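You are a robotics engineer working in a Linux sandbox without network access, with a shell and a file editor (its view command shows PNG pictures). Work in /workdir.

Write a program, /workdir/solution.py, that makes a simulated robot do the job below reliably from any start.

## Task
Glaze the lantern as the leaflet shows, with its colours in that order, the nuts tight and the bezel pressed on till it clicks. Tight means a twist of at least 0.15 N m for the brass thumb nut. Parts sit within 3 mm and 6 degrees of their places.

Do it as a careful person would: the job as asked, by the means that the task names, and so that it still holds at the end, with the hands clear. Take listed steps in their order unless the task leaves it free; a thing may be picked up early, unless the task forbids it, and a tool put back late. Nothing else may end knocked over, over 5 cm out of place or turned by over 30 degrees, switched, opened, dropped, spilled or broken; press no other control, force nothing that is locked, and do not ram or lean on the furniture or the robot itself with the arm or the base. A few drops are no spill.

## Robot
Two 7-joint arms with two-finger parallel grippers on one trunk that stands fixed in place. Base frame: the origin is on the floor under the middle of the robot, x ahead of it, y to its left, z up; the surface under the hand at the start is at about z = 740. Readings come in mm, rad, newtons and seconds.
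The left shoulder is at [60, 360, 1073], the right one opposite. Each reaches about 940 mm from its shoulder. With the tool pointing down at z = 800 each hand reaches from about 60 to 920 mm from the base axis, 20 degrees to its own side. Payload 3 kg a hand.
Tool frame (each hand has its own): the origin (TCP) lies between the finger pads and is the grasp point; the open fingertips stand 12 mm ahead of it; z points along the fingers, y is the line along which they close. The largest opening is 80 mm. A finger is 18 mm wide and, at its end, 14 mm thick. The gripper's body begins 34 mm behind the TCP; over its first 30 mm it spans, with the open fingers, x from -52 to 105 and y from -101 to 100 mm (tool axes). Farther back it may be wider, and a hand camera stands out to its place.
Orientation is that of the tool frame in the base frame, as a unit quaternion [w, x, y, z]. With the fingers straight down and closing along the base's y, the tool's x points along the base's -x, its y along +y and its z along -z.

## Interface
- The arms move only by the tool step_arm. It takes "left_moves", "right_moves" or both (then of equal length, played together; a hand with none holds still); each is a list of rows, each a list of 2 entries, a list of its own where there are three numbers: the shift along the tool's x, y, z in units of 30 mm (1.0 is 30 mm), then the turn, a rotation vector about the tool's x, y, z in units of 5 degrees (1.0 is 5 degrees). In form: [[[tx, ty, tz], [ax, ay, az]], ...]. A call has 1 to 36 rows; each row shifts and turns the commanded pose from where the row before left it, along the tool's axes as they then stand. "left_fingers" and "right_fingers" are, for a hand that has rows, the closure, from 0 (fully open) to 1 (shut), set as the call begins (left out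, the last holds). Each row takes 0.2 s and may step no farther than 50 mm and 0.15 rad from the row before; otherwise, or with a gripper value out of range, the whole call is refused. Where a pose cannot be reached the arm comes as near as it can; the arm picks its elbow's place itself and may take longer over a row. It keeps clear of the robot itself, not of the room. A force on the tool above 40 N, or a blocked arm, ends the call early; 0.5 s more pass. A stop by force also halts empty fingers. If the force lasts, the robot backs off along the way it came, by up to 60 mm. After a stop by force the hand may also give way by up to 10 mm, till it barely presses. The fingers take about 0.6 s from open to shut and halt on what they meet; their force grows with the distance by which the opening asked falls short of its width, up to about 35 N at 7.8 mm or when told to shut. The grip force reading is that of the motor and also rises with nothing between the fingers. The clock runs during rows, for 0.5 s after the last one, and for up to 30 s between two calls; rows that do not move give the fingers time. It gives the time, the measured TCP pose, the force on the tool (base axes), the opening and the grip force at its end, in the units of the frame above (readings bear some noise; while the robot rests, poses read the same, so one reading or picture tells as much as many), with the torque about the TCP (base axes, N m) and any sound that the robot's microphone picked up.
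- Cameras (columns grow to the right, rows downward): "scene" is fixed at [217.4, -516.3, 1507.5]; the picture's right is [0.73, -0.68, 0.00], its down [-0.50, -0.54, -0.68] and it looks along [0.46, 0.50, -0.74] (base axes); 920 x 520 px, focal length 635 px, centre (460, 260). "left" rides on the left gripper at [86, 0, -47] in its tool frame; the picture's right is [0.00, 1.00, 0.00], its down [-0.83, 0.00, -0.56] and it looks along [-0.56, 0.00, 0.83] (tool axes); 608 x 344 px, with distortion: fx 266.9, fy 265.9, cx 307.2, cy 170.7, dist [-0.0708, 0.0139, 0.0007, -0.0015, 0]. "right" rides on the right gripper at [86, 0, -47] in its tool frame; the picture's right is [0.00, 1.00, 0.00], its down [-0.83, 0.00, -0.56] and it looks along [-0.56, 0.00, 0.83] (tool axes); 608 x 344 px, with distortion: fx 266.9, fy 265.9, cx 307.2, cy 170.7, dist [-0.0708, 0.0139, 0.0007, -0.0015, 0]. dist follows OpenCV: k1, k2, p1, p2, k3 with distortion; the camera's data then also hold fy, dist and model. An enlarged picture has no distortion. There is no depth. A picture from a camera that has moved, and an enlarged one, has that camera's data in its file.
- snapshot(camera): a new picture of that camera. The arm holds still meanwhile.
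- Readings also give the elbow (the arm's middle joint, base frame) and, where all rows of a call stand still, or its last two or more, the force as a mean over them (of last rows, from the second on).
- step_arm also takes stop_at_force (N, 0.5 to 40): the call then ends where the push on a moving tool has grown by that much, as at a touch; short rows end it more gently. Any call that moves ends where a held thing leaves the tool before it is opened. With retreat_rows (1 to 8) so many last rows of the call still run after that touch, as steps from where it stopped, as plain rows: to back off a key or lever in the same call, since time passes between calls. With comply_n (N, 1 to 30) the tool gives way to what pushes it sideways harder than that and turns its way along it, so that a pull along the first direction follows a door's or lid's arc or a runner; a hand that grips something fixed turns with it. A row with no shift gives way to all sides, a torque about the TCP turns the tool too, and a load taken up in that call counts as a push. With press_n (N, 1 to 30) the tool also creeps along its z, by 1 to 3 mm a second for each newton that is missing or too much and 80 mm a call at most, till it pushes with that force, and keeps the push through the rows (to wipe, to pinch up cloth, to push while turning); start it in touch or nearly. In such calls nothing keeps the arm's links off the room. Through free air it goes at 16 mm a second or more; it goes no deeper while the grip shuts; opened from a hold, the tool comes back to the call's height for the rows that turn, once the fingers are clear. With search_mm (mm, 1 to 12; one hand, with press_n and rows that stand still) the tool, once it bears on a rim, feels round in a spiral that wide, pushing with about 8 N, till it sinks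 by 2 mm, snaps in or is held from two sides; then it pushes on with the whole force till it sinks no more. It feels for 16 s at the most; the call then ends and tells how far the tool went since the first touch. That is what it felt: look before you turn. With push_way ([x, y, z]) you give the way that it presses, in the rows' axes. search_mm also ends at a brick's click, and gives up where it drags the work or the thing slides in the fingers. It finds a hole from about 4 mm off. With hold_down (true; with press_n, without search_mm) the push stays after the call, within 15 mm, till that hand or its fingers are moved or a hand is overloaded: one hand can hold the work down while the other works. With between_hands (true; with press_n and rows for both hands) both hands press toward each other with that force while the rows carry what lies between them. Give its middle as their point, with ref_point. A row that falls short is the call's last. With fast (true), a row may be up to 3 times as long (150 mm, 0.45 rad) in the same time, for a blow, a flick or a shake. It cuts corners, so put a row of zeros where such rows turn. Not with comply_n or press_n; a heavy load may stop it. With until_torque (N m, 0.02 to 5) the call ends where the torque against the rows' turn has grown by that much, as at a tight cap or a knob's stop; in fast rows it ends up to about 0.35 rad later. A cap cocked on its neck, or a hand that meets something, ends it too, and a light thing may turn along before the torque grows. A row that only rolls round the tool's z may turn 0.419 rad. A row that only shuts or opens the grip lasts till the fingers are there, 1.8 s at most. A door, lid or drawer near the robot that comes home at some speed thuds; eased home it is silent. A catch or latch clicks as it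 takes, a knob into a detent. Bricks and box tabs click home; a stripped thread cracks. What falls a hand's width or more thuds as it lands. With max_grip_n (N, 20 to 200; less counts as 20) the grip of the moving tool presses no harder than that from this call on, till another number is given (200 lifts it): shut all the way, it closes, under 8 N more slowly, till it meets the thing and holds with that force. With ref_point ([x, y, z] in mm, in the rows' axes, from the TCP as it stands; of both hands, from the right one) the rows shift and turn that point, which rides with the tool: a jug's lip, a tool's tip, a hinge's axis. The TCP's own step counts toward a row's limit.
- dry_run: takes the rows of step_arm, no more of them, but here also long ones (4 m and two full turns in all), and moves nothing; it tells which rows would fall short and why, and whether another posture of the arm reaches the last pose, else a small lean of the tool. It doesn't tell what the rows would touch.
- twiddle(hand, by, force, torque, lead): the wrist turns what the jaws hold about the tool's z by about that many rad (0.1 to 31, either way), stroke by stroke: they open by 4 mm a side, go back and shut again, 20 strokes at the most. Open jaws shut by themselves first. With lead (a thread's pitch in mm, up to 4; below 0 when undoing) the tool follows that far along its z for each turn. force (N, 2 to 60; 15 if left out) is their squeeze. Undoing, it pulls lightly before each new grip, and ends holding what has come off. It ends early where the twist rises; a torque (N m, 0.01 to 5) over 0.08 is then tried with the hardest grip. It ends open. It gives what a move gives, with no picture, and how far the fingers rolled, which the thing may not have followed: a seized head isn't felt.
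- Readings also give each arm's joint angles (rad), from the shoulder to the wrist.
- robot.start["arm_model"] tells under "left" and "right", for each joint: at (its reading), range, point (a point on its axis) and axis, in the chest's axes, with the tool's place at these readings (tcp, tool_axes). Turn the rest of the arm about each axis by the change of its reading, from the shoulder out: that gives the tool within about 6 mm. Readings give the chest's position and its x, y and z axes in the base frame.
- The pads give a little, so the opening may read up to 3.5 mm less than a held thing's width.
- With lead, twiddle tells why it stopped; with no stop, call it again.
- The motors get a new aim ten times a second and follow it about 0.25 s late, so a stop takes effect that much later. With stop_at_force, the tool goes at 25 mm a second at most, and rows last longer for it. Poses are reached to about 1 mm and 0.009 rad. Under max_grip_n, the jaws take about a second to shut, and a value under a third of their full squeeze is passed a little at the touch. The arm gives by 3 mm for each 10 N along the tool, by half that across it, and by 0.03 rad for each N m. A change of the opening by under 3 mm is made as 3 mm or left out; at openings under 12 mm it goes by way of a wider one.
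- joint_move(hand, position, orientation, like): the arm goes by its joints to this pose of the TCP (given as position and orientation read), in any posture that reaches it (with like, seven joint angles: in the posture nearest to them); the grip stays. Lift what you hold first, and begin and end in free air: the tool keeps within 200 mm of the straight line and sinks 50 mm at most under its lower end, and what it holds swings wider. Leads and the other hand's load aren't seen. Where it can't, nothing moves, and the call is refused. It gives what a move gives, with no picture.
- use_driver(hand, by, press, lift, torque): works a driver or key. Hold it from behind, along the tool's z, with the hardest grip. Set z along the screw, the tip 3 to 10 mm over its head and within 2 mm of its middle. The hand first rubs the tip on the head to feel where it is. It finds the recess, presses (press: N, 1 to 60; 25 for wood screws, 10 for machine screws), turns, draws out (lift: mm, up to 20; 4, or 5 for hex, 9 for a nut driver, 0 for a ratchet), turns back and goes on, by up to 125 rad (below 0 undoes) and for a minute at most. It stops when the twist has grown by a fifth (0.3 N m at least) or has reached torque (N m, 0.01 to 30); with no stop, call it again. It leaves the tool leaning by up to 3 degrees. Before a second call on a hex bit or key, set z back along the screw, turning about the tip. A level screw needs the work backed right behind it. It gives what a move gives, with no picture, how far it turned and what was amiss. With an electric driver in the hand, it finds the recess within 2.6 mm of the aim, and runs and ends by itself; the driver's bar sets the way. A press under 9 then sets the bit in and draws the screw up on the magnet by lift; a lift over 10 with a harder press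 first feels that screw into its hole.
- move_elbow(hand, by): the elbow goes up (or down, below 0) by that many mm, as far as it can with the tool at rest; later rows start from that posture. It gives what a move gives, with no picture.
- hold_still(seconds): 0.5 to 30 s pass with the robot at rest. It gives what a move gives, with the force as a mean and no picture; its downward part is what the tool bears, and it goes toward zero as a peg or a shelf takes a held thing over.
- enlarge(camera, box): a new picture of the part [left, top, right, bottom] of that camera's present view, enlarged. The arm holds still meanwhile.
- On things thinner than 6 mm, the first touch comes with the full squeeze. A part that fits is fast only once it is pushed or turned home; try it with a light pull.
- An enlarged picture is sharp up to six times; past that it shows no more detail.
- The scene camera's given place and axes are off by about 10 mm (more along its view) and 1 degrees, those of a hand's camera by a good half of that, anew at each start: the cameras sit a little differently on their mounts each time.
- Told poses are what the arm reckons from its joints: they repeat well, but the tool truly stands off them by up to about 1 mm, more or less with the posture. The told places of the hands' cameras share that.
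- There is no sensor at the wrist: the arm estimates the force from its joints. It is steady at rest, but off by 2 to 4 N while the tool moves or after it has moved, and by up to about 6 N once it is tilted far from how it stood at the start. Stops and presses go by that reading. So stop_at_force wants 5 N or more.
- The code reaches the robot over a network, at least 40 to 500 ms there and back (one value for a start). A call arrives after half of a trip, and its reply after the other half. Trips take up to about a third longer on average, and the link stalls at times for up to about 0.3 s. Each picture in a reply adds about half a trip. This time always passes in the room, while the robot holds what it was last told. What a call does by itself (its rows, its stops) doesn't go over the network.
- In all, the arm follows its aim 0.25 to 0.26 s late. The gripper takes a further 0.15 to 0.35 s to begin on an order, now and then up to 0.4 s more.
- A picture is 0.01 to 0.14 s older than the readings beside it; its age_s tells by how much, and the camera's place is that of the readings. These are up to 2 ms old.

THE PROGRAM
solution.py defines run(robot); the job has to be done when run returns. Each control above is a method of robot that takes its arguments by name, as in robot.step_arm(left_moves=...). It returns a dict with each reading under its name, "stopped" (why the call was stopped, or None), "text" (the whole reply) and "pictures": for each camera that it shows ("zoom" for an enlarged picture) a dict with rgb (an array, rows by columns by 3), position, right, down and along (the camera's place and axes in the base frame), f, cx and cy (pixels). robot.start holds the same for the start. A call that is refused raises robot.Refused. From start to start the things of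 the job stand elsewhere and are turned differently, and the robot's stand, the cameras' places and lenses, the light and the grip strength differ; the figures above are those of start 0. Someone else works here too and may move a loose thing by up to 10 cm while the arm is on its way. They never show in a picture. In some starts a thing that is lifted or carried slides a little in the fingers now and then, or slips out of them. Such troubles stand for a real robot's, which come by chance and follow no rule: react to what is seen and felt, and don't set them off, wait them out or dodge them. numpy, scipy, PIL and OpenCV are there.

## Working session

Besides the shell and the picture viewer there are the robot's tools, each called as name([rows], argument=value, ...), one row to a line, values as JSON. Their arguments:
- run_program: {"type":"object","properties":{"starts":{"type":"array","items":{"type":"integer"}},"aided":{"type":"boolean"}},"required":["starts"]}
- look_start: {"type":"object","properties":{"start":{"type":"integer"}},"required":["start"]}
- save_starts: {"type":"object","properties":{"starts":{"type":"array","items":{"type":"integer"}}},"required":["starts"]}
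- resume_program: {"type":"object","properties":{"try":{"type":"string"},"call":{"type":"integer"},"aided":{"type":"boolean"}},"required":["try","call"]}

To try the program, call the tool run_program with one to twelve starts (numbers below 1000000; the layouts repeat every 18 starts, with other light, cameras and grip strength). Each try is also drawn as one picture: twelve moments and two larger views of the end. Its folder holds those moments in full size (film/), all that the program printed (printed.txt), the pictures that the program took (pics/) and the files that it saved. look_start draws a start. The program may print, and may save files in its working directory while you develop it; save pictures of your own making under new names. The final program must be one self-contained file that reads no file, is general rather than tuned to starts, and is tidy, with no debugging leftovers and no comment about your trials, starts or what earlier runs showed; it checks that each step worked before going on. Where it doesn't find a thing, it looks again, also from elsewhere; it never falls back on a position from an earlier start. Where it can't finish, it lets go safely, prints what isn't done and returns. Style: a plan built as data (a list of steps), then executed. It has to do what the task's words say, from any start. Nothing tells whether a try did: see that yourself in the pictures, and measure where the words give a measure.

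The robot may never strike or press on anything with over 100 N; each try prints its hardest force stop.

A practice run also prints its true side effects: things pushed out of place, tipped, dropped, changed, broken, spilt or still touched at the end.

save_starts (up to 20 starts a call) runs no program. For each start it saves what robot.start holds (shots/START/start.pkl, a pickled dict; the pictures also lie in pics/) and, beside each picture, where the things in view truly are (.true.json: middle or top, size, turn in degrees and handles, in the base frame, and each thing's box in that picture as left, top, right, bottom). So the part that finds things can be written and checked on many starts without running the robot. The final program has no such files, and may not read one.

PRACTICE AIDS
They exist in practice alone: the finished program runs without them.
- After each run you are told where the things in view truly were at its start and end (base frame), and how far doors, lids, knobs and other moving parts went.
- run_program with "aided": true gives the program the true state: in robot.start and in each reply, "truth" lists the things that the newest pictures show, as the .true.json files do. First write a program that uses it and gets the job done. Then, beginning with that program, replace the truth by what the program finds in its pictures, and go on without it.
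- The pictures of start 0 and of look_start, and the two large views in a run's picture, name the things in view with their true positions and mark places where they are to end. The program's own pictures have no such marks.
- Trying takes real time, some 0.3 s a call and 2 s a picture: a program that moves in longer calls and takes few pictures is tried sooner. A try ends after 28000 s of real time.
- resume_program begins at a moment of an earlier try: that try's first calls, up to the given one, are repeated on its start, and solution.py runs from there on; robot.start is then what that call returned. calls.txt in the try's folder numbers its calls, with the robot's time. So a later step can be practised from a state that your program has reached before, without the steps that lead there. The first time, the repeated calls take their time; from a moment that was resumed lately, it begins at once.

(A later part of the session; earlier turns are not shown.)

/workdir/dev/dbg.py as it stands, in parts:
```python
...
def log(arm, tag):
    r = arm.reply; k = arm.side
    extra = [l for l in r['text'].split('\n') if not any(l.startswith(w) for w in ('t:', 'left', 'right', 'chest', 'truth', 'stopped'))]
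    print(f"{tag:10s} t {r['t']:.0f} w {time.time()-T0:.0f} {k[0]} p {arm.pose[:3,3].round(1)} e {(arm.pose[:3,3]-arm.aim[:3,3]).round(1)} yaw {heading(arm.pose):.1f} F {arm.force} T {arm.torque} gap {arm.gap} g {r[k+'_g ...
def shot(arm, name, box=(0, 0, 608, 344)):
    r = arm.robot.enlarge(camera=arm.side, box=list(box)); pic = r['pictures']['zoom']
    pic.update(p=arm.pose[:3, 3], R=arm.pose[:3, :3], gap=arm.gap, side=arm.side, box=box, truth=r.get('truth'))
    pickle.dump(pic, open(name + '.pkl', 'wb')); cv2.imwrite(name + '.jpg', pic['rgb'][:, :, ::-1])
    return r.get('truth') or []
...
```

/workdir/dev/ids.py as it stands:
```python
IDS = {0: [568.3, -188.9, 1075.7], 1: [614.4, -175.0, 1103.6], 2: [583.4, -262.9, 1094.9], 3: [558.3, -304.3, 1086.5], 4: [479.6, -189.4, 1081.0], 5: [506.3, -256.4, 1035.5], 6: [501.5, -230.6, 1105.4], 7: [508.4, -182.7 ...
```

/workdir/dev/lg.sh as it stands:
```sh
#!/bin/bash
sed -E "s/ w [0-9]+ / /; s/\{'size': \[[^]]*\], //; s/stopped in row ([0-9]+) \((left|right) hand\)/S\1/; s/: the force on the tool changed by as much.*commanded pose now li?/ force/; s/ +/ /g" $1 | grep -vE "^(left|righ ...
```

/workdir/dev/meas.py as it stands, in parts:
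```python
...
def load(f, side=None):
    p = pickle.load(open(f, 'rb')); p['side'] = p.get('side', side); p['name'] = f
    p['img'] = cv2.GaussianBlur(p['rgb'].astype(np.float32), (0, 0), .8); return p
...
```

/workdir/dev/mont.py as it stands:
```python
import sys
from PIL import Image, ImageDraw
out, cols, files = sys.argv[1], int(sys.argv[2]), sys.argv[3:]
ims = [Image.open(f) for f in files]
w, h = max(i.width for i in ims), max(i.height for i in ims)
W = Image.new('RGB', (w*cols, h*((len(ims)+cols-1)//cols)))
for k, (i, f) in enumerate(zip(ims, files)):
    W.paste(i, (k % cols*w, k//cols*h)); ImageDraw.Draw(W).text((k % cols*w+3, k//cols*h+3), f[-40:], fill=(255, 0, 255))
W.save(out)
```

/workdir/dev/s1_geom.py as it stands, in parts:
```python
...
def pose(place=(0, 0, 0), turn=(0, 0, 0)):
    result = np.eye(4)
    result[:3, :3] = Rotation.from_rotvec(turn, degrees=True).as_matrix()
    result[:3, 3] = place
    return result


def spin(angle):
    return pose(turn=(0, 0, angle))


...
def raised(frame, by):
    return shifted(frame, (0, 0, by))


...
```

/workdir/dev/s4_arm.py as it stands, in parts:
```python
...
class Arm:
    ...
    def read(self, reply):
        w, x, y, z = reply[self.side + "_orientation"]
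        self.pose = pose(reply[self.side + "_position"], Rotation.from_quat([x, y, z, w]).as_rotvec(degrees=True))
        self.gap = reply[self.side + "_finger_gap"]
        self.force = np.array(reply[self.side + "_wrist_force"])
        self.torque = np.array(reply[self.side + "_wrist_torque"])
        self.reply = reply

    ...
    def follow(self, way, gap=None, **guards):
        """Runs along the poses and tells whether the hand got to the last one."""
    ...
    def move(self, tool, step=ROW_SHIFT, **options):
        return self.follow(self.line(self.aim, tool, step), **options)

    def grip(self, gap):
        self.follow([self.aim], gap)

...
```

```bash
cd /workdir; cat runs/012_start0/log.txt | cut -c1-200 | tail -32; cat runs/012_start0/calls.txt | tail -20 | cut -c1-150; cat runs/011_start0/log.txt | grep -n -A12 twiddle | cut -c1-400 | head -60
```

```text
begin      t 36 w 57 r p [ 770.2 -169.7  901.7] e [0. 0. 0.] yaw 75.0 F [ 0.3 -0.7  0. ] T [0.24 0.34 0.05] gap 20.8 g 35.3 stopped in row 4 (right hand): the force on the tool changed by as much as w
tiny 0.02 0.72 [-0.4 -0.2 -0.3]
tiny 0.05 1.8 [-3.2  0.   0.1]
tiny 0.1 3.6 [-3.9  0.3  0. ]
tiny 0.2 7.2 [-7.2 -0.3  0.1]
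tiny 0.4 14.4 [-14.5   0.1  -0.1]
{} expect -2.4 [ 0.3  0.5 -1.9]
{'until_torque': 0.5} expect -2.4 [-0.4 -0.1 -2.5]
{'fast': True} expect -2.4 [ 0.6  0.2 -2.1]
again      t 127 w 372 r p [ 770.2 -169.7  901.7] e [0. 0. 0.] yaw 75.0 F [-0.8 -0.6  0.5] T [0.07 0.1  0.  ] gap 20.8 g 34.8  
turn0      t 129 w 379 r p [ 770.  -170.9  901.2] e [-0.2 -1.2 -0.5] yaw -74.2 F [ 0.2 -2.8 -0.8] T [0.04 0.11 0.03] gap 20.8 g 35.0  
grip       t 134 w 389 r p [ 769.8 -169.9  901.2] e [-0.4 -0.2 -0.1] yaw 75.0 F [-1.  -0.6 -0.1] T [0.13 0.19 0.18] gap 20.5 g 34.7  
turn1      t 136 w 398 r p [ 769.9 -170.5  900.8] e [-0.3 -0.8 -0.5] yaw -74.8 F [-2.6 -3.6 -0.6] T [0.16 0.09 0.04] gap 20.5 g 35.3  
grip       t 142 w 407 r p [ 769.8 -169.7  900.4] e [-0.4  0.  -0.5] yaw 75.2 F [ 1.5  0.  -0.8] T [0.22 0.04 0.06] gap 20.5 g 34.6  
turn2      t 144 w 417 r p [ 770.  -170.5  900.1] e [-0.2 -0.8 -0.8] yaw -75.3 F [-3.4 -1.3 -1. ] T [0.06 0.06 0.03] gap 20.5 g 34.9  
grip       t 149 w 429 r p [ 770.  -169.4  900. ] e [-0.2  0.3 -0.5] yaw 75.2 F [-0.7 -0.8  0.2] T [-0.04  0.1   0.06] gap 20.8 g 35.1  
turn3      t 151 w 439 r p [ 769.9 -170.2  899.9] e [-0.3 -0.5 -0.6] yaw -75.2 F [-2.7 -3.2 -0.8] T [-0.04  0.22 -0.01] gap 20.5 g 35.0  
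grip       t 156 w 451 r p [ 770.  -169.4  900.4] e [-0.2  0.3  0.4] yaw 75.2 F [-1.  -1.1 -0.7] T [ 0.1   0.11 -0.01] gap 20.8 g 35.0  
turn4      t 158 w 461 r p [ 769.8 -170.4  899.9] e [-0.4 -0.7 -0.1] yaw -75.0 F [ 0.7 -2.9 -0.8] T [0.14 0.12 0.14] gap 20.5 g 35.1  
grip       t 163 w 473 r p [ 769.9 -169.5  899.8] e [-0.3  0.2  0.2] yaw 75.2 F [-1.1 -0.5 -1.2] T [0.2  0.05 0.04] gap 20.8 g 35.3  
turn5      t 165 w 482 r p [ 769.4 -170.1  899.4] e [0. 0. 0.] yaw -21.2 F [-0.5 -0.7  0.6] T [-0.01  0.22 -0.01] gap 20.5 g 35.2 stopped in row 5 (right hand): the torque grew by the amount asked; th
more0.45   t 170 w 498 r p [ 769.5 -169.9  899.2] e [ 0.1  0.2 -0.2] yaw -61.0 F [-0.8 -1.9  0.1] T [ 0.17 -0.05  0.07] gap 20.5 g 34.5  
None
more0.8    t 174 w 512 r p [ 769.8 -169.9  899.1] e [ 0.4  0.2 -0.3] yaw -100.8 F [ 0.4 -0.1 -0.2] T [ 0.14  0.27 -0.06] gap 20.5 g 34.9  
None
slip       t 179 w 527 r p [ 769.9 -170.8  899.5] e [ 0.5 -0.7  0.1] yaw -133.3 F [ 2.9 -2.7 -0.3] T [0.17 0.17 0.08] gap 20.5 g 34.9  
open       t 180 w 529 r p [ 769.4 -170.   899.5] e [0.  0.1 0.1] yaw -133.3 F [ 0.3 -0.6 -0.9] T [ 0.14  0.21 -0.05] gap 30.4 g 0.0  
[{'name': 'lantern roof', 'centre': [770.0, -99.0, 895.0], 'size': [174.0, 151.0, 38.0], 'yaw': -90.0, 'tilt': 0, 'foot_top_z': [876.0, 914.0]}]
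76 146.8 s step_arm
77 147.6 s step_arm
78 148.8 s step_arm
79 150.8 s step_arm
80 152.0 s step_arm
81 154.2 s step_arm
82 154.9 s step_arm
83 156.2 s step_arm
84 158.2 s step_arm
85 159.3 s step_arm
86 161.3 s step_arm
87 162.2 s step_arm
88 163.3 s step_arm
89 165.3 s step_arm
90 169.9 s step_arm
91 174.5 s step_arm
92 179.1 s step_arm
93 180.3 s step_arm
94 181.3 s step_arm
95 181.4 s enlarge
22:twiddle    t 131 w 283 r p [ 770.6 -176.7  898.7] e [0. 0. 0.] yaw 38.8 F [  3.1 -10.8   3.8] T [0.19 0.15 0.18] gap 78.5 g 0.1  ['fingers rolled: 10.734', 'strokes: 6']
23-]
24-left_wrist_torque: [0.24, -0.02, -0.04]
25-left_finger_gap: 79.9
26-left_grasp_force: 0.0
27-left_joint angles: [-0.014, -0.545, -0.197, 2.651, -0.119, 1.033, -0.124]
28-left_elbow: [-34.9, 375.0, 1385.0]
29-right_position: [770.6, -176.7, 898.7]
30-right_orientation: [-0.001, -0.332, 0.943, 0.001]
31-right_wrist_force: [3.1, -10.8, 3.8]
32-right_mean force: [1.7, -8.27, 2.26]
33-right_wrist_torque: [0.19, 0.15, 0.18]
34-right_finger_gap: 78.5
--
43:twiddle    t 148 w 334 r p [ 766.2 -173.6  900.2] e [0. 0. 0.] yaw 13.4 F [-0.5 -6.4  0.4] T [0.02 0.05 0.02] gap 31.7 g 0.0 the twist at the wrist rose to the torque asked for ['fingers rolled: 0.332', 'strokes: 2']
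44-gap: 79.9
45-left_grasp_force: 0.1
46-left_joint angles: [-0.014, -0.545, -0.197, 2.651, -0.119, 1.033, -0.124]
47-left_elbow: [-34.9, 375.0, 1385.0]
48-right_position: [766.2, -173.6, 900.2]
49-right_orientation: [-0.004, -0.117, 0.993, 0.002]
50-right_wrist_force: [-0.5, -6.4, 0.4]
51-right_mean force: [0.03, -4.46, -0.01]
52-right_wrist_torque: [0.02, 0.05, 0.02]
53-right_finger_gap: 31.7
54-right_grasp_force: 0.0
55-right_joint angles: [0.237, 0.754, 0.028, 1.389, -0.017, 1.005, 0.031]
--
72:twiddle    t 204 w 413 l p [705.8 -60.5 901.2] e [0. 0. 0.] yaw -55.9 F [-0.8 -1.6 -0.5] T [ 0.07 -0.13 -0.15] gap 0.0 g 27.9 the grip shut on nothing ['heard: thud', 'fingers rolled: 6.458', 'strokes: 3']
73-0.13, -0.15]
74-left_finger_gap: 0.0
75-left_grasp_force: 27.9
76-left_joint angles: [0.461, 0.93, 0.192, 1.091, -0.166, 1.14, -0.332]
77-left_elbow: [323.1, 212.0, 1197.1]
78-right_position: [419.8, -437.0, 1048.2]
79-right_orientation: [0.003, -0.001, 1.0, 0.001]
80-right_wrist_force: [0.9, -1.0, -0.5]
81-right_mean force: [0.91, -1.03, -0.46]
82-right_wrist_torque: [0.27, 0.24, 0.26]
83-right_finger_gap: 28.7
84-right_grasp_force: 0.0
--
94:twiddle    t 206 w 415 l p [705.8 -60.5 901.2] e [0. 0. 0.] yaw -55.9 F [-0.7 -1.7 -0.4] T [ 0.08 -0.12 -0.15] gap 0.0 g 27.7 the jaws are shut, and hold nothing ['fingers rolled: 0.0', 'strokes: 0']
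95-, -0.12, -0.15]
96-left_finger_gap: 0.0
97-left_grasp_force: 27.7
98-left_joint angles: [0.461, 0.93, 0.192, 1.091, -0.166, 1.14, -0.332]
99-left_elbow: [323.1, 212.0, 1197.1]
100-right_position: [419.8, -437.0, 1048.2]
101-right_orientation: [0.003, -0.001, 1.0, 0.001]
102-right_wrist_force: [0.9, -1.0, -0.4]
103-right_mean force: [0.92, -1.06, -0.46]
104-right_wrist_torque: [0.26, 0.25, 0.26]
105-right_finger_gap: 28.7
106-right_grasp_force: 0.0
--
115:twiddle    t 208 w 417 l p [705.8 -60.5 901.2] e [0. 0. 0.] yaw -55.9 F [-0.8 -1.6 -0.3] T [ 0.08 -0.13 -0.15] gap 0.0 g 27.2 the jaws are shut, and hold nothing ['fingers rolled: 0.0', 'strokes: 0']
116-, -0.13, -0.15]
117-left_finger_gap: 0.0
118-left_grasp_force: 27.2
```

```bash
cd /workdir; python3 dev/mont.py /tmp/a.png 2 runs/011_start0/1nut_pre.jpg runs/011_start0/1nut_hover.jpg runs/011_start0/1nut_on.jpg runs/011_start0/1nut_after.jpg runs/009_start0/survey.png runs/009_start0/surveyL.png
```

```text
(no output)
```

View /tmp/a.png

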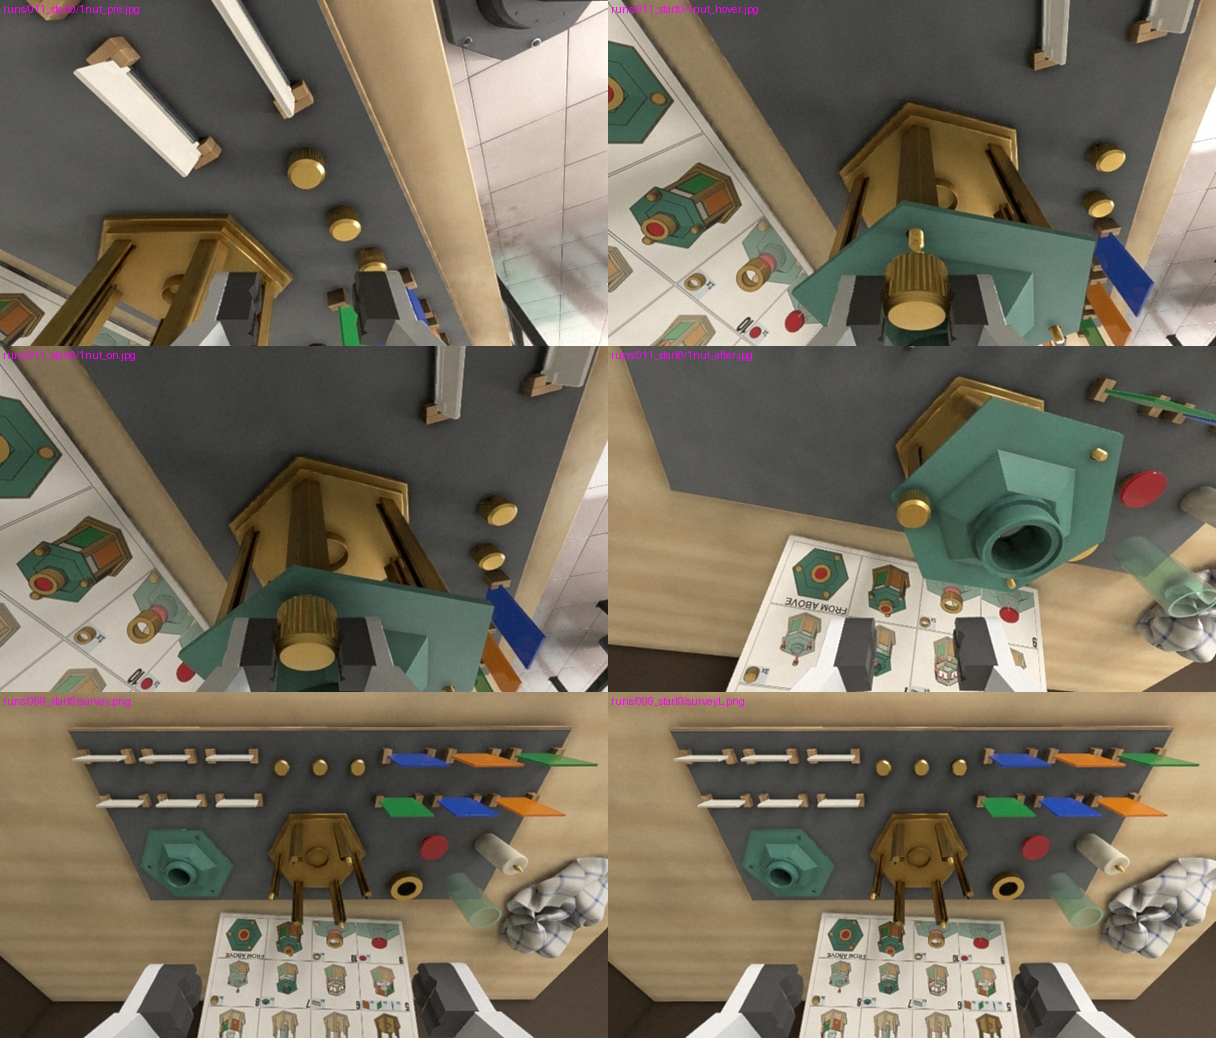

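```bash
cd /workdir; cat > dev/e11.py <<'EOF'
def run(robot):
    sys.stdout = open('log.txt', 'w')
    if 'arm_model' not in robot.start:
        robot.start['arm_model'] = {s: dict(point=[[60, y, 0]]) for s, y in (('left', 360), ('right', -360))}; robot.start['chest position'] = [0, 0, 1073]
    L, A = arms = [Arm(robot, s) for s in ('left', 'right')]
    log(A, 'begin')
    def raw(arm, rows, **kw): arm.read(robot.step_arm(**{arm.side + '_moves': rows}, **kw)); return arm.pose[:3, 3]
    def roll(a, step, **kw):
        k = int(np.ceil(abs(a) / step)); raw(A, [[[0, 0, 0], [0, 0, -a / k / 5]]] * k, **kw); A.aim = A.pose if A.reply['stopped'] else A.aim @ spin(-a)
    def tz(n=4):
        out = []
        for i in range(n):
            r = robot.hold_still(seconds=.5); out.append(r['right_wrist_torque'][2])
        print('    Tz', out, [l for l in r['text'].split('\n') if 'mean' in l or 'heard' in l], flush=True)
    sweep = 120
    A.grip(28); roll(-15, 8); A.move(raised(A.aim, -1)); A.follow([A.aim], 0, max_grip_n=20); log(A, 'grip'); tz()
    for i in range(22):
        roll(-sweep, 20 if i < 12 else 6); log(A, f'turn{i}')
        if i > 11: tz(3)
        if i > 13: print([(t['name'], t['centre'], t['yaw']) for t in shot(A, f's{i}', (200, 150, 408, 344)) if 'roof' in t['name'] or 'nut' in t['name'] and t['centre'][2] > 800])
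        A.grip(28); roll(sweep, 20)
        if i < 10: A.move(raised(A.aim, -sweep / 360))
        A.grip(0)
        if i > 11: log(A, 'grip')
    A.follow([A.aim], 0, max_grip_n=200); log(A, 'hard'); tz()
    for tq in (.2, .3, .45, .6, .8):
        roll(-20, 1, until_torque=tq); log(A, f'more{tq}'); tz(3)
        A.grip(28); A.grip(0)
    A.grip(30); log(A, 'open'); A.move(raised(A.aim, 50)); print([t for t in shot(A, 'after') if 'nut' in t['name'] or 'roof' in t['name']])
    sys.stdout.flush()
EOF
cat dev/s1_geom.py dev/s2_kit.py dev/s4_arm.py dev/s5_grasp.py dev/layout.py dev/ids.py <(echo) dev/dbg.py dev/e11.py > solution.py; python3 -c "import solution"
```

```text
(no output)
```

resume_program(try="runs/011_start0", call=23, aided=true)

```text
start 0: the program ran to its end; ended at 322 s after 182 calls; force stops 0; side effects: none; picture: runs/013_start0/film.png
truly, at the start (base frame, mm): battery candle middle [750.0, 200.0, 805.0], turned 0.0 degrees; glass chimney middle [842.0, 180.0, 807.0], turned 0.0 degrees; orange lantern pane middle [670.0, 205.0, 795.0], turned -90.0 degrees; leaded frieze middle [670.0, -405.0, 775.0], turned -90.0 degrees; green lantern pane middle [670.0, 25.0, 795.0], turned -90.0 degrees; leaded frieze middle [670.0, -225.0, 775.0], turned -90.0 degrees; blue lantern pane middle [670.0, 115.0, 795.0], turned -90.0 degrees; leaded frieze middle [670.0, -315.0, 775.0], turned -90.0 degrees; orange lantern pane middle [605.0, 115.0, 795.0], turned -90.0 degrees; leaded frieze middle [605.0, -315.0, 775.0], turned -90.0 degrees; green lantern pane middle [605.0, 205.0, 795.0], turned -90.0 degrees; leaded frieze middle [605.0, -405.0, 775.0], turned -90.0 degrees; blue lantern pane middle [605.0, 25.0,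 795.0], turned -90.0 degrees; leaded frieze middle [605.0, -225.0, 775.0], turned -90.0 degrees; lantern roof middle [798.0, -345.0, 779.0], turned -90.0 degrees; red glass roundel middle [750.0, 100.0, 780.0], turned 0.0 degrees
truly, at the end (base frame, mm): battery candle middle [750.0, 200.0, 805.0], turned 0.0 degrees; glass chimney middle [842.0, 180.0, 807.0], turned 0.0 degrees; orange lantern pane middle [670.0, 205.0, 795.0], turned -90.0 degrees; leaded frieze middle [670.0, -405.0, 775.0], turned -90.0 degrees; green lantern pane middle [670.0, 25.0, 795.0], turned -90.0 degrees; leaded frieze middle [670.0, -225.0, 775.0], turned -90.0 degrees; blue lantern pane middle [670.0, 115.0, 795.0], turned -90.0 degrees; leaded frieze middle [670.0, -315.0, 775.0], turned -90.0 degrees; orange lantern pane middle [605.0, 115.0, 795.0], turned -90.0 degrees; leaded frieze middle [605.0, -315.0, 775.0], turned -90.0 degrees; green lantern pane middle [605.0, 205.0, 795.0], turned -90.0 degrees; leaded frieze middle [605.0, -405.0, 775.0], turned -90.0 degrees; blue lantern pane middle [605.0, 25.0, 795.0], turned -90.0 degrees; leaded frieze middle [605.0, -225.0, 775.0], turned -90.0 degrees; lantern roof middle [725.0, -113.0, 895.0], turned -54.0 degrees; red glass roundel middle [750.0, 100.0, 780.0], turned 0.0 degrees
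```

```bash
cd /workdir; cat runs/013_start0/log.txt | sed -E "s/ w [0-9]+ / /; s/ +/ /g" | cut -c1-190
```

```text
begin t 36 r p [ 770.2 -169.7 901.7] e [0. 0. 0.] yaw 75.0 F [ 0.3 -0.7 0. ] T [0.24 0.34 0.05] gap 20.8 g 35.3 stopped in row 4 (right hand): the force on the tool changed by as much as was
grip t 40 r p [ 770.1 -169.8 900.5] e [-0.1 -0.1 -0.2] yaw 60.2 F [-0.1 -1.5 -1.1] T [0.21 0.11 0.08] gap 21.4 g 17.3 
 Tz [0.08, 0.08, 0.08, 0.08] ['left_mean force: [0.24, -3.62, -2.65]', 'right_mean force: [-0.4, -0.76, -1.07]']
turn0 t 46 r p [ 770.1 -171.1 900.4] e [-0.1 -1.4 -0.3] yaw -60.4 F [-0.8 -2.7 -0.2] T [-0.01 0.15 -0.03] gap 20.8 g 18.5 
turn1 t 54 r p [ 769.9 -170.7 900.5] e [-0.3 -1. 0.1] yaw -60.3 F [ 0.5 -3.8 -0.5] T [0.3 0.22 0.05] gap 21.4 g 20.9 
turn2 t 62 r p [ 769.7 -170.1 900.2] e [-0.5 -0.4 0.2] yaw -60.1 F [-3. -2.8 -0.9] T [0.17 0.11 0.04] gap 21.4 g 20.8 
turn3 t 70 r p [ 768.4 -168.6 900.4] e [-1.8 1.1 0.7] yaw -60.1 F [-6.6 0. 2.4] T [ 0.33 0.04 -0.1 ] gap 20.8 g 17.4 
turn4 t 78 r p [ 767.5 -167.4 899.8] e [-2.7 2.3 0.4] yaw -60.0 F [-8. 0.4 2. ] T [0.24 0.19 0.12] gap 20.5 g 18.1 
turn5 t 85 r p [ 771.3 -166.9 900. ] e [1.1 2.8 1. ] yaw -58.9 F [4.1 3.9 0.1] T [0.45 0.35 0.31] gap 20.5 g 18.0 
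turn6 t 93 r p [ 768.7 -164. 899.4] e [-1.5 5.7 0.7] yaw -58.8 F [-4.3 6.3 -1.2] T [0.76 0.04 1. ] gap 20.8 g 20.8 
turn7 t 101 r p [ 769.3 -164.8 900.2] e [-0.9 4.9 1.8] yaw -58.4 F [-2.8 6.8 2.4] T [0.28 0.09 0.74] gap 20.5 g 19.8 
turn8 t 108 r p [ 768.4 -163.3 899.9] e [-1.8 6.4 1.9] yaw -59.0 F [-1.3 6. 1.5] T [0.48 0.35 0.62] gap 20.5 g 20.8 
turn9 t 117 r p [ 767.4 -160.3 898.9] e [-2.6 9.2 0.4] yaw -59.6 F [-7.7 13. 2.2] T [0.45 0.05 0.23] gap 17.8 g 20.5 
turn10 t 125 r p [ 767.6 -160.3 898.7] e [-4.2 12.4 0.6] yaw -58.9 F [-4.4 11.9 1.4] T [0.14 0.11 0.07] gap 18.2 g 20.0 
turn11 t 132 r p [ 767.8 -170.4 898. ] e [ 2.8 -7.5 -0.6] yaw -59.7 F [-7.8 -4.2 0.4] T [0.14 0.12 0.06] gap 20.5 g 17.9 
turn12 t 141 r p [ 768.8 -172.3 899.8] e [-0.1 -8.2 -0.7] yaw -59.1 F [-7. -6.4 3.9] T [0.13 0.22 0.08] gap 20.8 g 17.1 
 Tz [0.1, 0.1, 0.1] ['left_mean force: [1.18, -1.43, -2.59]', 'right_mean force: [-5.79, -6.36, 3.8]']
grip t 150 r p [ 768.4 -164.6 900.8] e [0. 0. 0.] yaw 60.3 F [-2.2 6.3 2.8] T [ 0.32 0.27 -0.18] gap 20.5 g 21.0 
turn13 t 155 r p [ 768.4 -171.6 899.9] e [ 0. -7. -0.9] yaw -59.3 F [-7.7 -4.1 4.1] T [0.08 0.16 0.08] gap 20.5 g 21.2 
 Tz [0.08, 0.07, 0.08] ['left_mean force: [0.75, -0.7, -1.94]', 'right_mean force: [-6.8, -3.55, 4.62]']
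grip t 163 r p [ 769. -164.5 900.5] e [0. 0. 0.] yaw 60.3 F [-2. 6.1 3.3] T [ 0.46 0.37 -0.2 ] gap 20.5 g 20.5 
turn14 t 167 r p [ 768.7 -172.1 900.1] e [-0.3 -7.6 -0.4] yaw -59.5 F [-5.6 -4.4 4.2] T [-0.1 0.2 0.05] gap 20.5 g 20.6 
 Tz [0.06, 0.05, 0.07] ['left_mean force: [0.57, -0.86, -2.0]', 'right_mean force: [-4.96, -4.27, 4.21]']
[('lantern roof', [725.0, -111.0, 895.0], -54.0)]
grip t 176 r p [ 769.1 -164. 900.6] e [0. 0. 0.] yaw 60.0 F [0.5 7.9 4. ] T [ 0.51 0.28 -0.17] gap 20.8 g 20.9 
turn15 t 180 r p [ 768.6 -171.8 900. ] e [-0.5 -7.8 -0.6] yaw -59.7 F [-5. -4.7 3.8] T [-0.12 0.23 -0.07] gap 20.5 g 20.3 
 Tz [-0.06, -0.07, -0.05] ['left_mean force: [1.11, -1.32, -2.21]', 'right_mean force: [-4.04, -4.03, 3.91]']
[('lantern roof', [725.0, -112.0, 895.0], -54.0)]
grip t 189 r p [ 768.3 -165.5 900.7] e [0. 0. 0.] yaw 60.4 F [-3.2 5.3 5.6] T [ 0.4 0.37 -0.11] gap 20.5 g 21.5 
turn16 t 194 r p [ 768.6 -171.3 900.1] e [ 0.3 -5.8 -0.6] yaw -59.3 F [-5.3 -2.9 3.2] T [ 0.14 0.32 -0.03] gap 20.5 g 21.1 
 Tz [0.0, -0.02, 0.0] ['left_mean force: [1.67, -1.77, -2.09]', 'right_mean force: [-5.06, -2.87, 2.93]']
[('lantern roof', [725.0, -112.0, 895.0], -54.0)]
grip t 202 r p [ 769.8 -163.4 900.6] e [ 1.5 2.1 -0.1] yaw 60.2 F [3. 8.7 2.2] T [ 0.55 0.32 -0.46] gap 21.1 g 17.0 
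turn17 t 207 r p [ 768.4 -171.7 899.1] e [ 0.1 -6.2 -1.6] yaw -59.3 F [-8.6 -3.9 4.3] T [-0.13 0.38 0.17] gap 20.5 g 19.2 
 Tz [0.19, 0.19, 0.21] ['left_mean force: [2.06, -2.67, -2.21]', 'right_mean force: [-8.64, -3.58, 4.73]']
[('lantern roof', [725.0, -112.0, 895.0], -54.0)]
grip t 215 r p [ 769.6 -164.1 900.5] e [0. 0. 0.] yaw 60.0 F [1.4 7.8 4.7] T [ 0.59 0.2 -0.69] gap 21.1 g 17.2 
turn18 t 220 r p [ 768.8 -172.3 899.7] e [-0.8 -8.2 -0.8] yaw -59.6 F [-5.9 -6.2 4.6] T [0.14 0.17 0.11] gap 21.1 g 20.1 
 Tz [0.11, 0.11, 0.11] ['left_mean force: [2.09, -2.69, -1.52]', 'right_mean force: [-5.86, -5.61, 4.72]']
[('lantern roof', [725.0, -112.0, 895.0], -54.0)]
grip t 228 r p [ 768.8 -165.5 901. ] e [0. 0. 0.] yaw 60.5 F [-3.9 5.3 5.2] T [0.18 0.5 0.02] gap 20.5 g 20.8 
turn19 t 233 r p [ 768.9 -173.9 899. ] e [ 0.1 -8.4 -2. ] yaw -59.4 F [-6.5 -7.9 4.8] T [0.05 0.38 0.1 ] gap 21.4 g 20.7 
 Tz [0.05, 0.04, 0.02] ['left_mean force: [2.01, -3.01, -2.43]', 'right_mean force: [-6.46, -7.97, 4.85]']
[('lantern roof', [725.0, -113.0, 895.0], -54.0)]
grip t 242 r p [ 769.4 -164.3 901. ] e [0. 0. 0.] yaw 60.7 F [2. 7.8 3.6] T [0.23 0.31 0.05] gap 20.8 g 20.6 
turn20 t 246 r p [ 769. -174.1 901.2] e [-0.4 -9.8 0.2] yaw -59.1 F [-5.9 -8.4 5.3] T [0.07 0.17 0.04] gap 21.4 g 20.3 
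 Tz [0.05, -0.02, 0.01] ['left_mean force: [2.83, -2.05, -1.98]', 'right_mean force: [-5.43, -7.49, 5.38]']
[('lantern roof', [725.0, -113.0, 895.0], -54.0)]
grip t 255 r p [ 769.5 -164.4 901.4] e [0. 0. 0.] yaw 60.9 F [2.2 8.3 2.6] T [0.24 0.24 0.13] gap 20.8 g 21.0 
turn21 t 260 r p [ 769.1 -173.5 900.9] e [-0.4 -9.1 -0.5] yaw -59.1 F [-7.7 -6.7 7.5] T [0.04 0.41 0.13] gap 21.4 g 21.2 
 Tz [0.11, 0.12, 0.13] ['left_mean force: [2.88, -2.63, -2.34]', 'right_mean force: [-6.25, -6.56, 6.82]']
[('lantern roof', [725.0, -113.0, 895.0], -54.0)]
grip t 268 r p [ 769.7 -164.1 901.2] e [0. 0. 0.] yaw 60.9 F [-0.6 8.9 5. ] T [-0.12 0.08 0.1 ] gap 20.8 g 17.7 
hard t 270 r p [ 769.7 -164.1 901.2] e [0. 0. 0.] yaw 60.7 F [1.4 8. 2.6] T [0.01 0.24 0.13] gap 20.5 g 34.1 
 Tz [0.09, 0.04, 0.07, 0.1] ['left_mean force: [1.52, -2.03, -2.1]', 'right_mean force: [0.36, 7.45, 3.5]']
more0.2 t 276 r p [ 770. -164.6 901.4] e [0. 0. 0.] yaw 58.0 F [-1. 0. -0.6] T [0.09 0.12 0.16] gap 20.1 g 32.6 stopped in row 4 (right hand): the torque grew by the amount asked; the comman
 Tz [0.16, 0.14, 0.19] ['left_mean force: [1.55, -2.2, -2.22]', 'right_mean force: [-0.93, -0.46, -1.29]']
more0.3 t 283 r p [ 769.5 -165.3 902.8] e [0. 0. 0.] yaw 57.6 F [ 1.9 -0.9 -0.7] T [0.23 0.26 0.16] gap 20.1 g 34.8 stopped in row 3 (right hand): the torque grew by the amount asked; the co
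 Tz [0.2, 0.22, 0.31] ['left_mean force: [1.53, -2.23, -2.19]', 'right_mean force: [1.06, -0.93, -0.76]']
more0.45 t 290 r p [ 769.5 -165.3 903.1] e [0. 0. 0.] yaw 56.6 F [0.3 1. 0.4] T [-0.06 0.28 0.24] gap 20.1 g 35.0 stopped in row 3 (right hand): the torque grew by the amount asked; the comm
 Tz [0.24, 0.22, 0.16] ['left_mean force: [1.51, -2.25, -2.18]', 'right_mean force: [0.42, 1.03, 0.05]']
more0.6 t 302 r p [ 770.5 -166.8 903.4] e [ 1. -1.5 0.3] yaw 36.8 F [ 3. -4.4 -1.4] T [ 0.08 -0.02 0.26] gap 20.5 g 34.4 
 Tz [0.26, 0.13, 0.11] ['left_mean force: [1.57, -2.23, -2.2]', 'right_mean force: [3.15, -4.37, -1.29]']
more0.8 t 313 r p [ 770.7 -168.1 903.2] e [ 1.2 -2.8 0.1] yaw 17.0 F [ 2.8 -4. -1.5] T [0.19 0.07 0.52] gap 20.1 g 35.1 
 Tz [0.34, 0.24, 0.22] ['left_mean force: [1.67, -2.26, -2.56]', 'right_mean force: [2.78, -3.96, -1.58]']
open t 321 r p [ 770.7 -168.2 903.2] e [ 1.2 -2.9 0.1] yaw 16.7 F [-0.2 -0.2 -1.4] T [0.14 0.06 0.16] gap 30.0 g 0.1 
[{'name': 'lantern roof', 'centre': [725.0, -113.0, 895.0], 'size': [174.0, 151.0, 38.0], 'yaw': -54.0, 'tilt': 0, 'foot_top_z': [876.0, 915.0]}]
```

View /workdir/runs/013_start0/film.png

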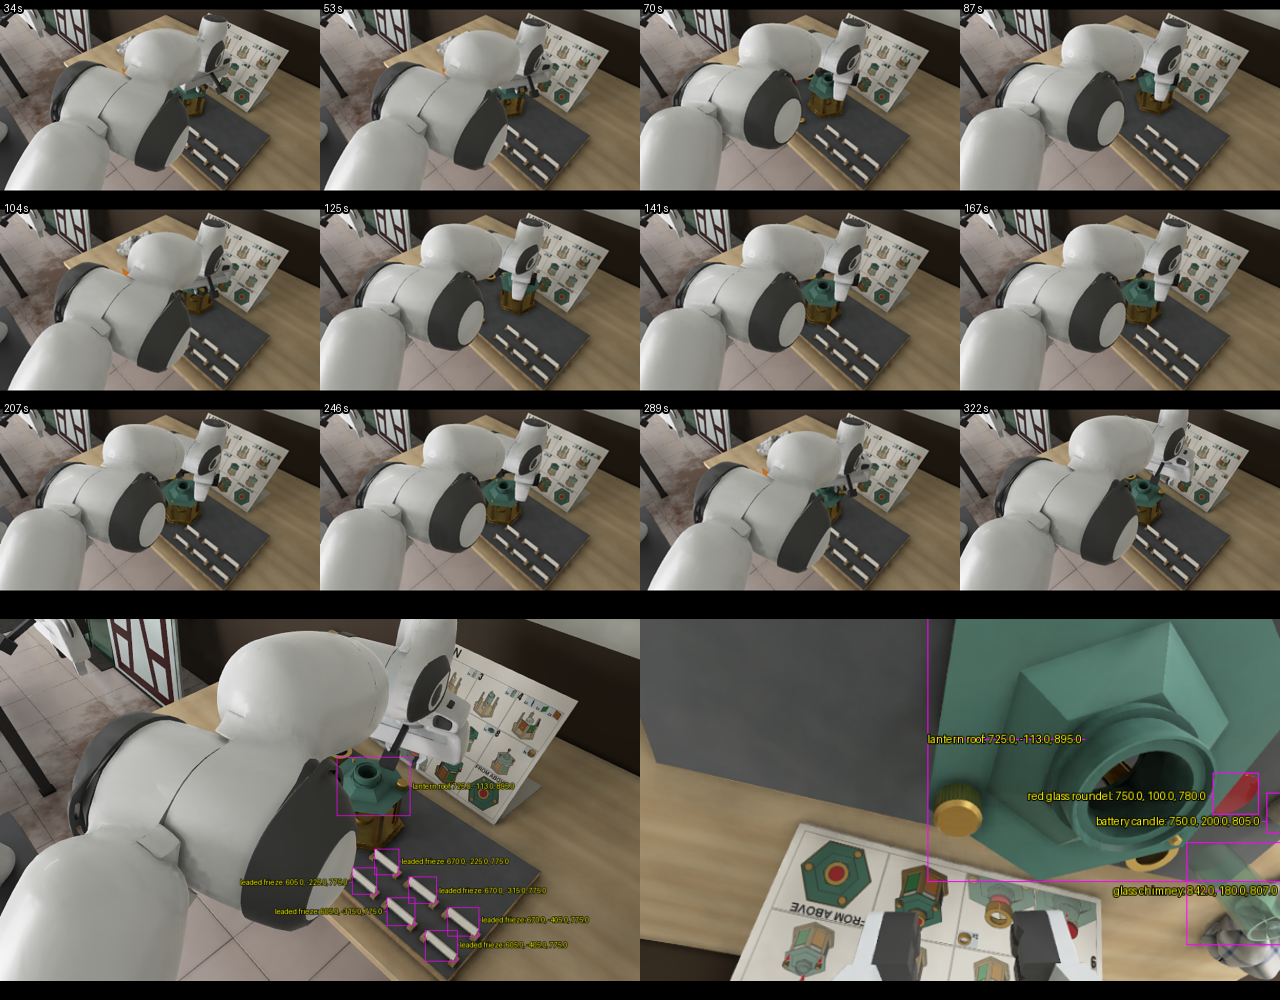

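```bash
cd /workdir; python3 dev/mont.py /tmp/a.png 2 runs/013_start0/s14.jpg runs/013_start0/s21.jpg runs/013_start0/after.jpg runs/012_start0/after.jpg; cat runs/013_start0/printed.txt | tail -5; ls runs/013_start0/film
```

```text
00_34s.png
01_53s.png
02_70s.png
03_87s.png
04_104s.png
05_125s.png
06_141s.png
07_167s.png
08_207s.png
09_246s.png
10_289s.png
11_322s.png
```

View /tmp/a.png

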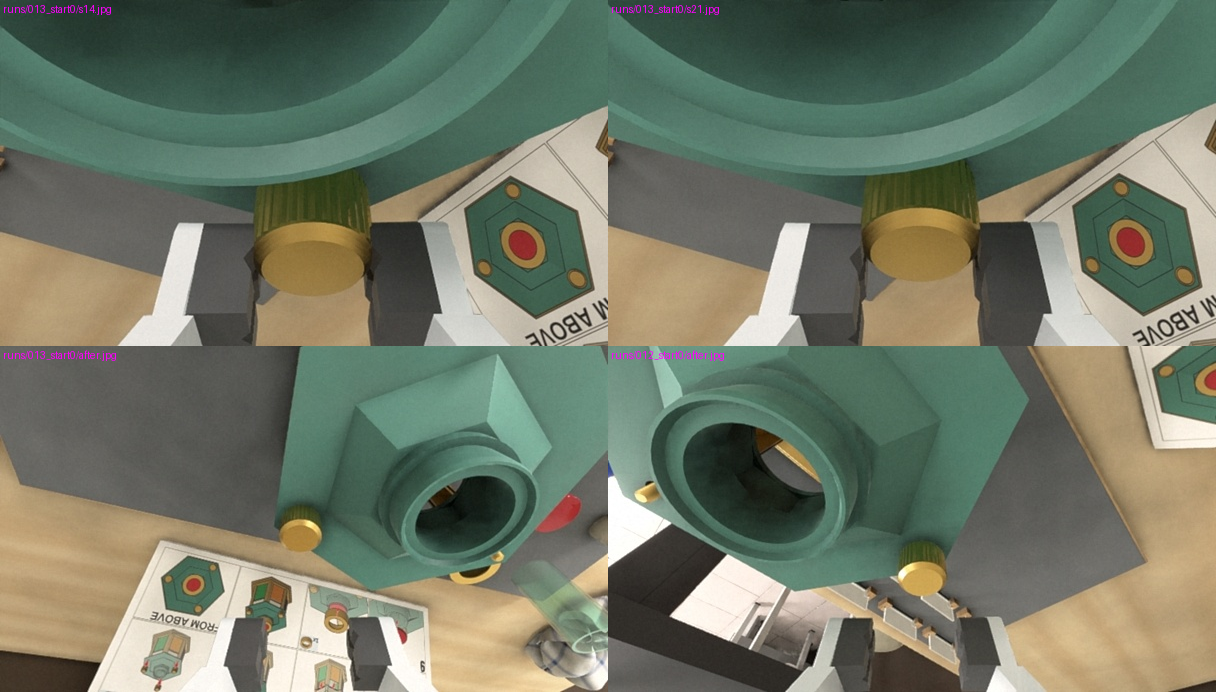

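```bash
cd /workdir
python3 - <<'EOF'
import pickle,glob
n=set()
for f in glob.glob('runs/011_start*/*.pkl'):
    p=pickle.load(open(f,'rb'))
    n|={t['name'] for t in p['truth'] or []}
print(n)
EOF
for s in 3 5 11 12 2; do echo $s; ls runs/011_start$s/*hover.jpg | xargs -n1 basename | tr '\n' ' '; grep -h "truth hover" runs/011_start$s/log.txt | cut -c1-75 | sed 's/ \+/ /g'; done
python3 dev/mont.py /tmp/a.png 4 runs/011_start3/{2,3,4,5,6}*hover.jpg runs/011_start12/{2,3,4,5}*hover.jpg runs/011_start3/{0,1}*hover.jpg runs/011_start4/0*hover.jpg runs/011_start4/1*hover.jpg runs/011_start4/2*hover.jpg
```

```text
{'glass chimney', 'battery candle', 'green lantern pane', 'blue lantern pane', 'orange lantern pane', 'lantern roof', 'red glass roundel', 'leaded frieze'}
3
0candle_hover.jpg 1chimney_hover.jpg 2orange_hover.jpg 3green_hover.jpg 4blue_hover.jpg 5frieze_hover.jpg 6frieze_hover.jpg  truth hover battery candle [-0.6 0.8 1.2] {'size': [36.0, 36.0, 91.0],
 truth hover glass chimney [ 0.4 -0.6 0. ] {'size': [51.0, 51.0, 95.0], 
 truth hover orange lantern pane [-0.3 -0.2 0.5] {'size': [60.0, 3.0, 70
 truth hover green lantern pane [-0.7 0.5 -0.1] {'size': [60.0, 3.0, 70.
 truth hover blue lantern pane [-0. 0.5 -2.9] {'size': [60.0, 3.0, 70.0
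 truth hover leaded frieze [-0.5 -1. -0.2] {'size': [60.0, 5.0, 30.0], '
 truth hover leaded frieze [-0.6 0.6 -0.4] {'size': [60.0, 5.0, 30.0], '
5
0candle_hover.jpg 1chimney_hover.jpg 2orange_hover.jpg 3green_hover.jpg 4blue_hover.jpg 5frieze_hover.jpg 6frieze_hover.jpg  truth hover battery candle [ 0.3 -0.7 -3.4] {'size': [36.0, 36.0, 91.0],
 truth hover glass chimney [ 0.4 -0.7 0.4] {'size': [51.0, 51.0, 95.0], 
 truth hover orange lantern pane [ 0.2 -0.4 -7.5] {'size': [60.0, 3.0, 70
 truth hover green lantern pane [ 0.2 -0.5 -0.1] {'size': [60.0, 3.0, 70.
 truth hover blue lantern pane [ 0.4 -0.5 -0.9] {'size': [60.0, 3.0, 70.0
 truth hover leaded frieze [ 0.1 0.6 -0.2] {'size': [60.0, 5.0, 30.0], '
 truth hover leaded frieze [ 0.2 -0.2 -1.5] {'size': [60.0, 5.0, 30.0], '
11
0candle_hover.jpg 1chimney_hover.jpg 2orange_hover.jpg 3green_hover.jpg 4blue_hover.jpg 5frieze_hover.jpg 6frieze_hover.jpg  truth hover battery candle [-0.9 0.5 -2. ] {'size': [36.0, 36.0, 91.0],
 truth hover glass chimney [-0.3 -0.5 0.7] {'size': [51.0, 51.0, 95.0], 
 truth hover orange lantern pane [0.2 0.6 0.4] {'size': [60.0, 3.0, 70.0]
 truth hover green lantern pane [ 0. -0.3 0.3] {'size': [60.0, 3.0, 70.
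 truth hover blue lantern pane [ 0.9 -0.6 -0.5] {'size': [60.0, 3.0, 70.0
 truth hover leaded frieze [ 0.1 -0.3 0.1] {'size': [60.0, 5.0, 30.0], '
 truth hover leaded frieze [-0.4 -0.8 0.4] {'size': [60.0, 5.0, 30.0], '
12
0candle_hover.jpg 1chimney_hover.jpg 2orange_hover.jpg 3green_hover.jpg  truth hover battery candle [-0.1 0.7 0.3] {'size': [36.0, 36.0, 91.0],
 truth hover glass chimney [-0.5 1. 1.3] {'size': [51.0, 51.0, 95.0], 
 truth hover orange lantern pane [-0.3 -2.4 -9.4] {'size': [60.0, 3.0, 70
 truth hover green lantern pane [-0.7 -0.2 0.4] {'size': [60.0, 3.0, 70.
2
0candle_hover.jpg 1chimney_hover.jpg 2orange_hover.jpg 3green_hover.jpg 4frieze_hover.jpg 5frieze_hover.jpg  truth hover battery candle [0.2 0.7 0.7] {'size': [36.0, 36.0, 91.0], 'y
 truth hover glass chimney [ 0.1 -0. 0.4] {'size': [51.0, 51.0, 95.0], 
 truth hover orange lantern pane [-0.8 0.1 0.5] {'size': [60.0, 3.0, 70
 truth hover green lantern pane [-0.1 0.8 -0.4] {'size': [60.0, 3.0, 70.
 truth hover leaded frieze [ 0. -0.2 -0.6] {'size': [60.0, 5.0, 30.0], '
 truth hover leaded frieze [0.7 0.2 0.2] {'size': [60.0, 5.0, 30.0], 'yawTraceback (most recent call last):
  File "/workdir/dev/mont.py", line 4, in <module>
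    ims = [Image.open(f) for f in files]
           ~~~~~~~~~~^^^
    fp = builtins.open(filename, "rb")
FileNotFoundError: [Errno 2] No such file or directory: 'runs/011_start12/4*hover.jpg'
```

View /tmp/a.png

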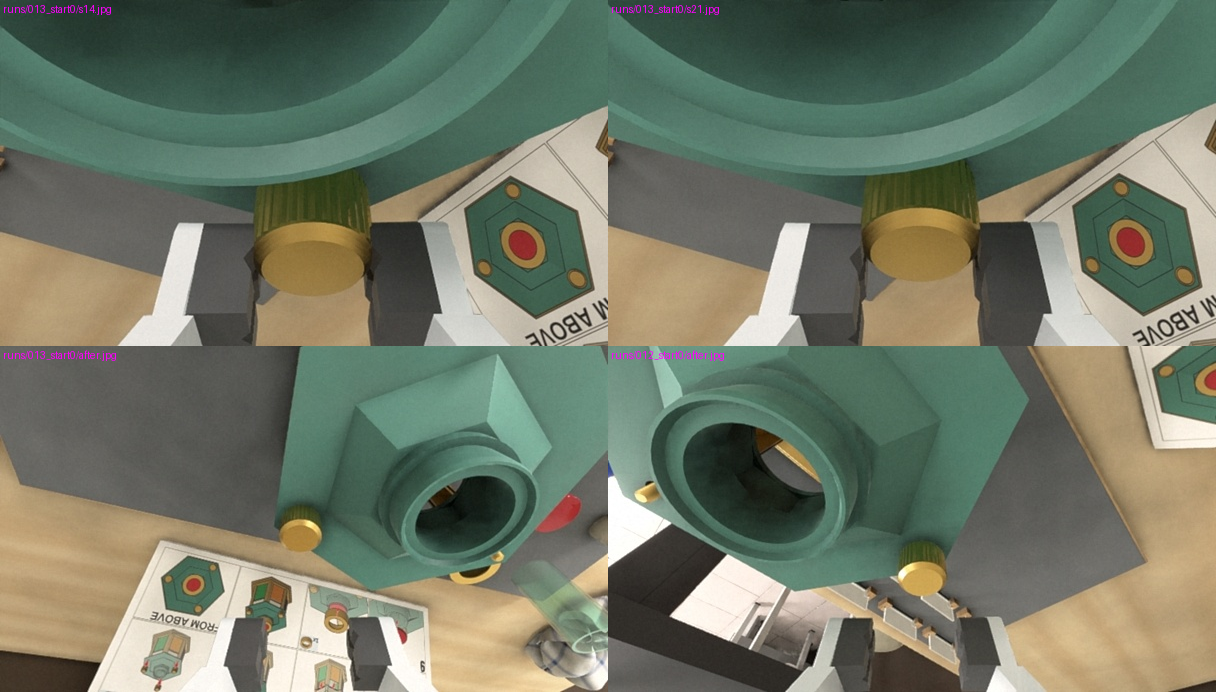

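```bash
cd /workdir; python3 dev/mont.py /tmp/a.png 4 runs/011_start3/{2,3,4,5,6}*hover.jpg runs/011_start12/{2,3}*hover.jpg runs/011_start5/2*hover.jpg runs/011_start2/{2,4}*hover.jpg runs/011_start3/{0,1}*hover.jpg runs/011_start4/{0,1,2,3}*hover.jpg; python3 -c "
from PIL import Image; print(Image.open('/tmp/a.png').size)"
```

```text
(2432, 1384)
```

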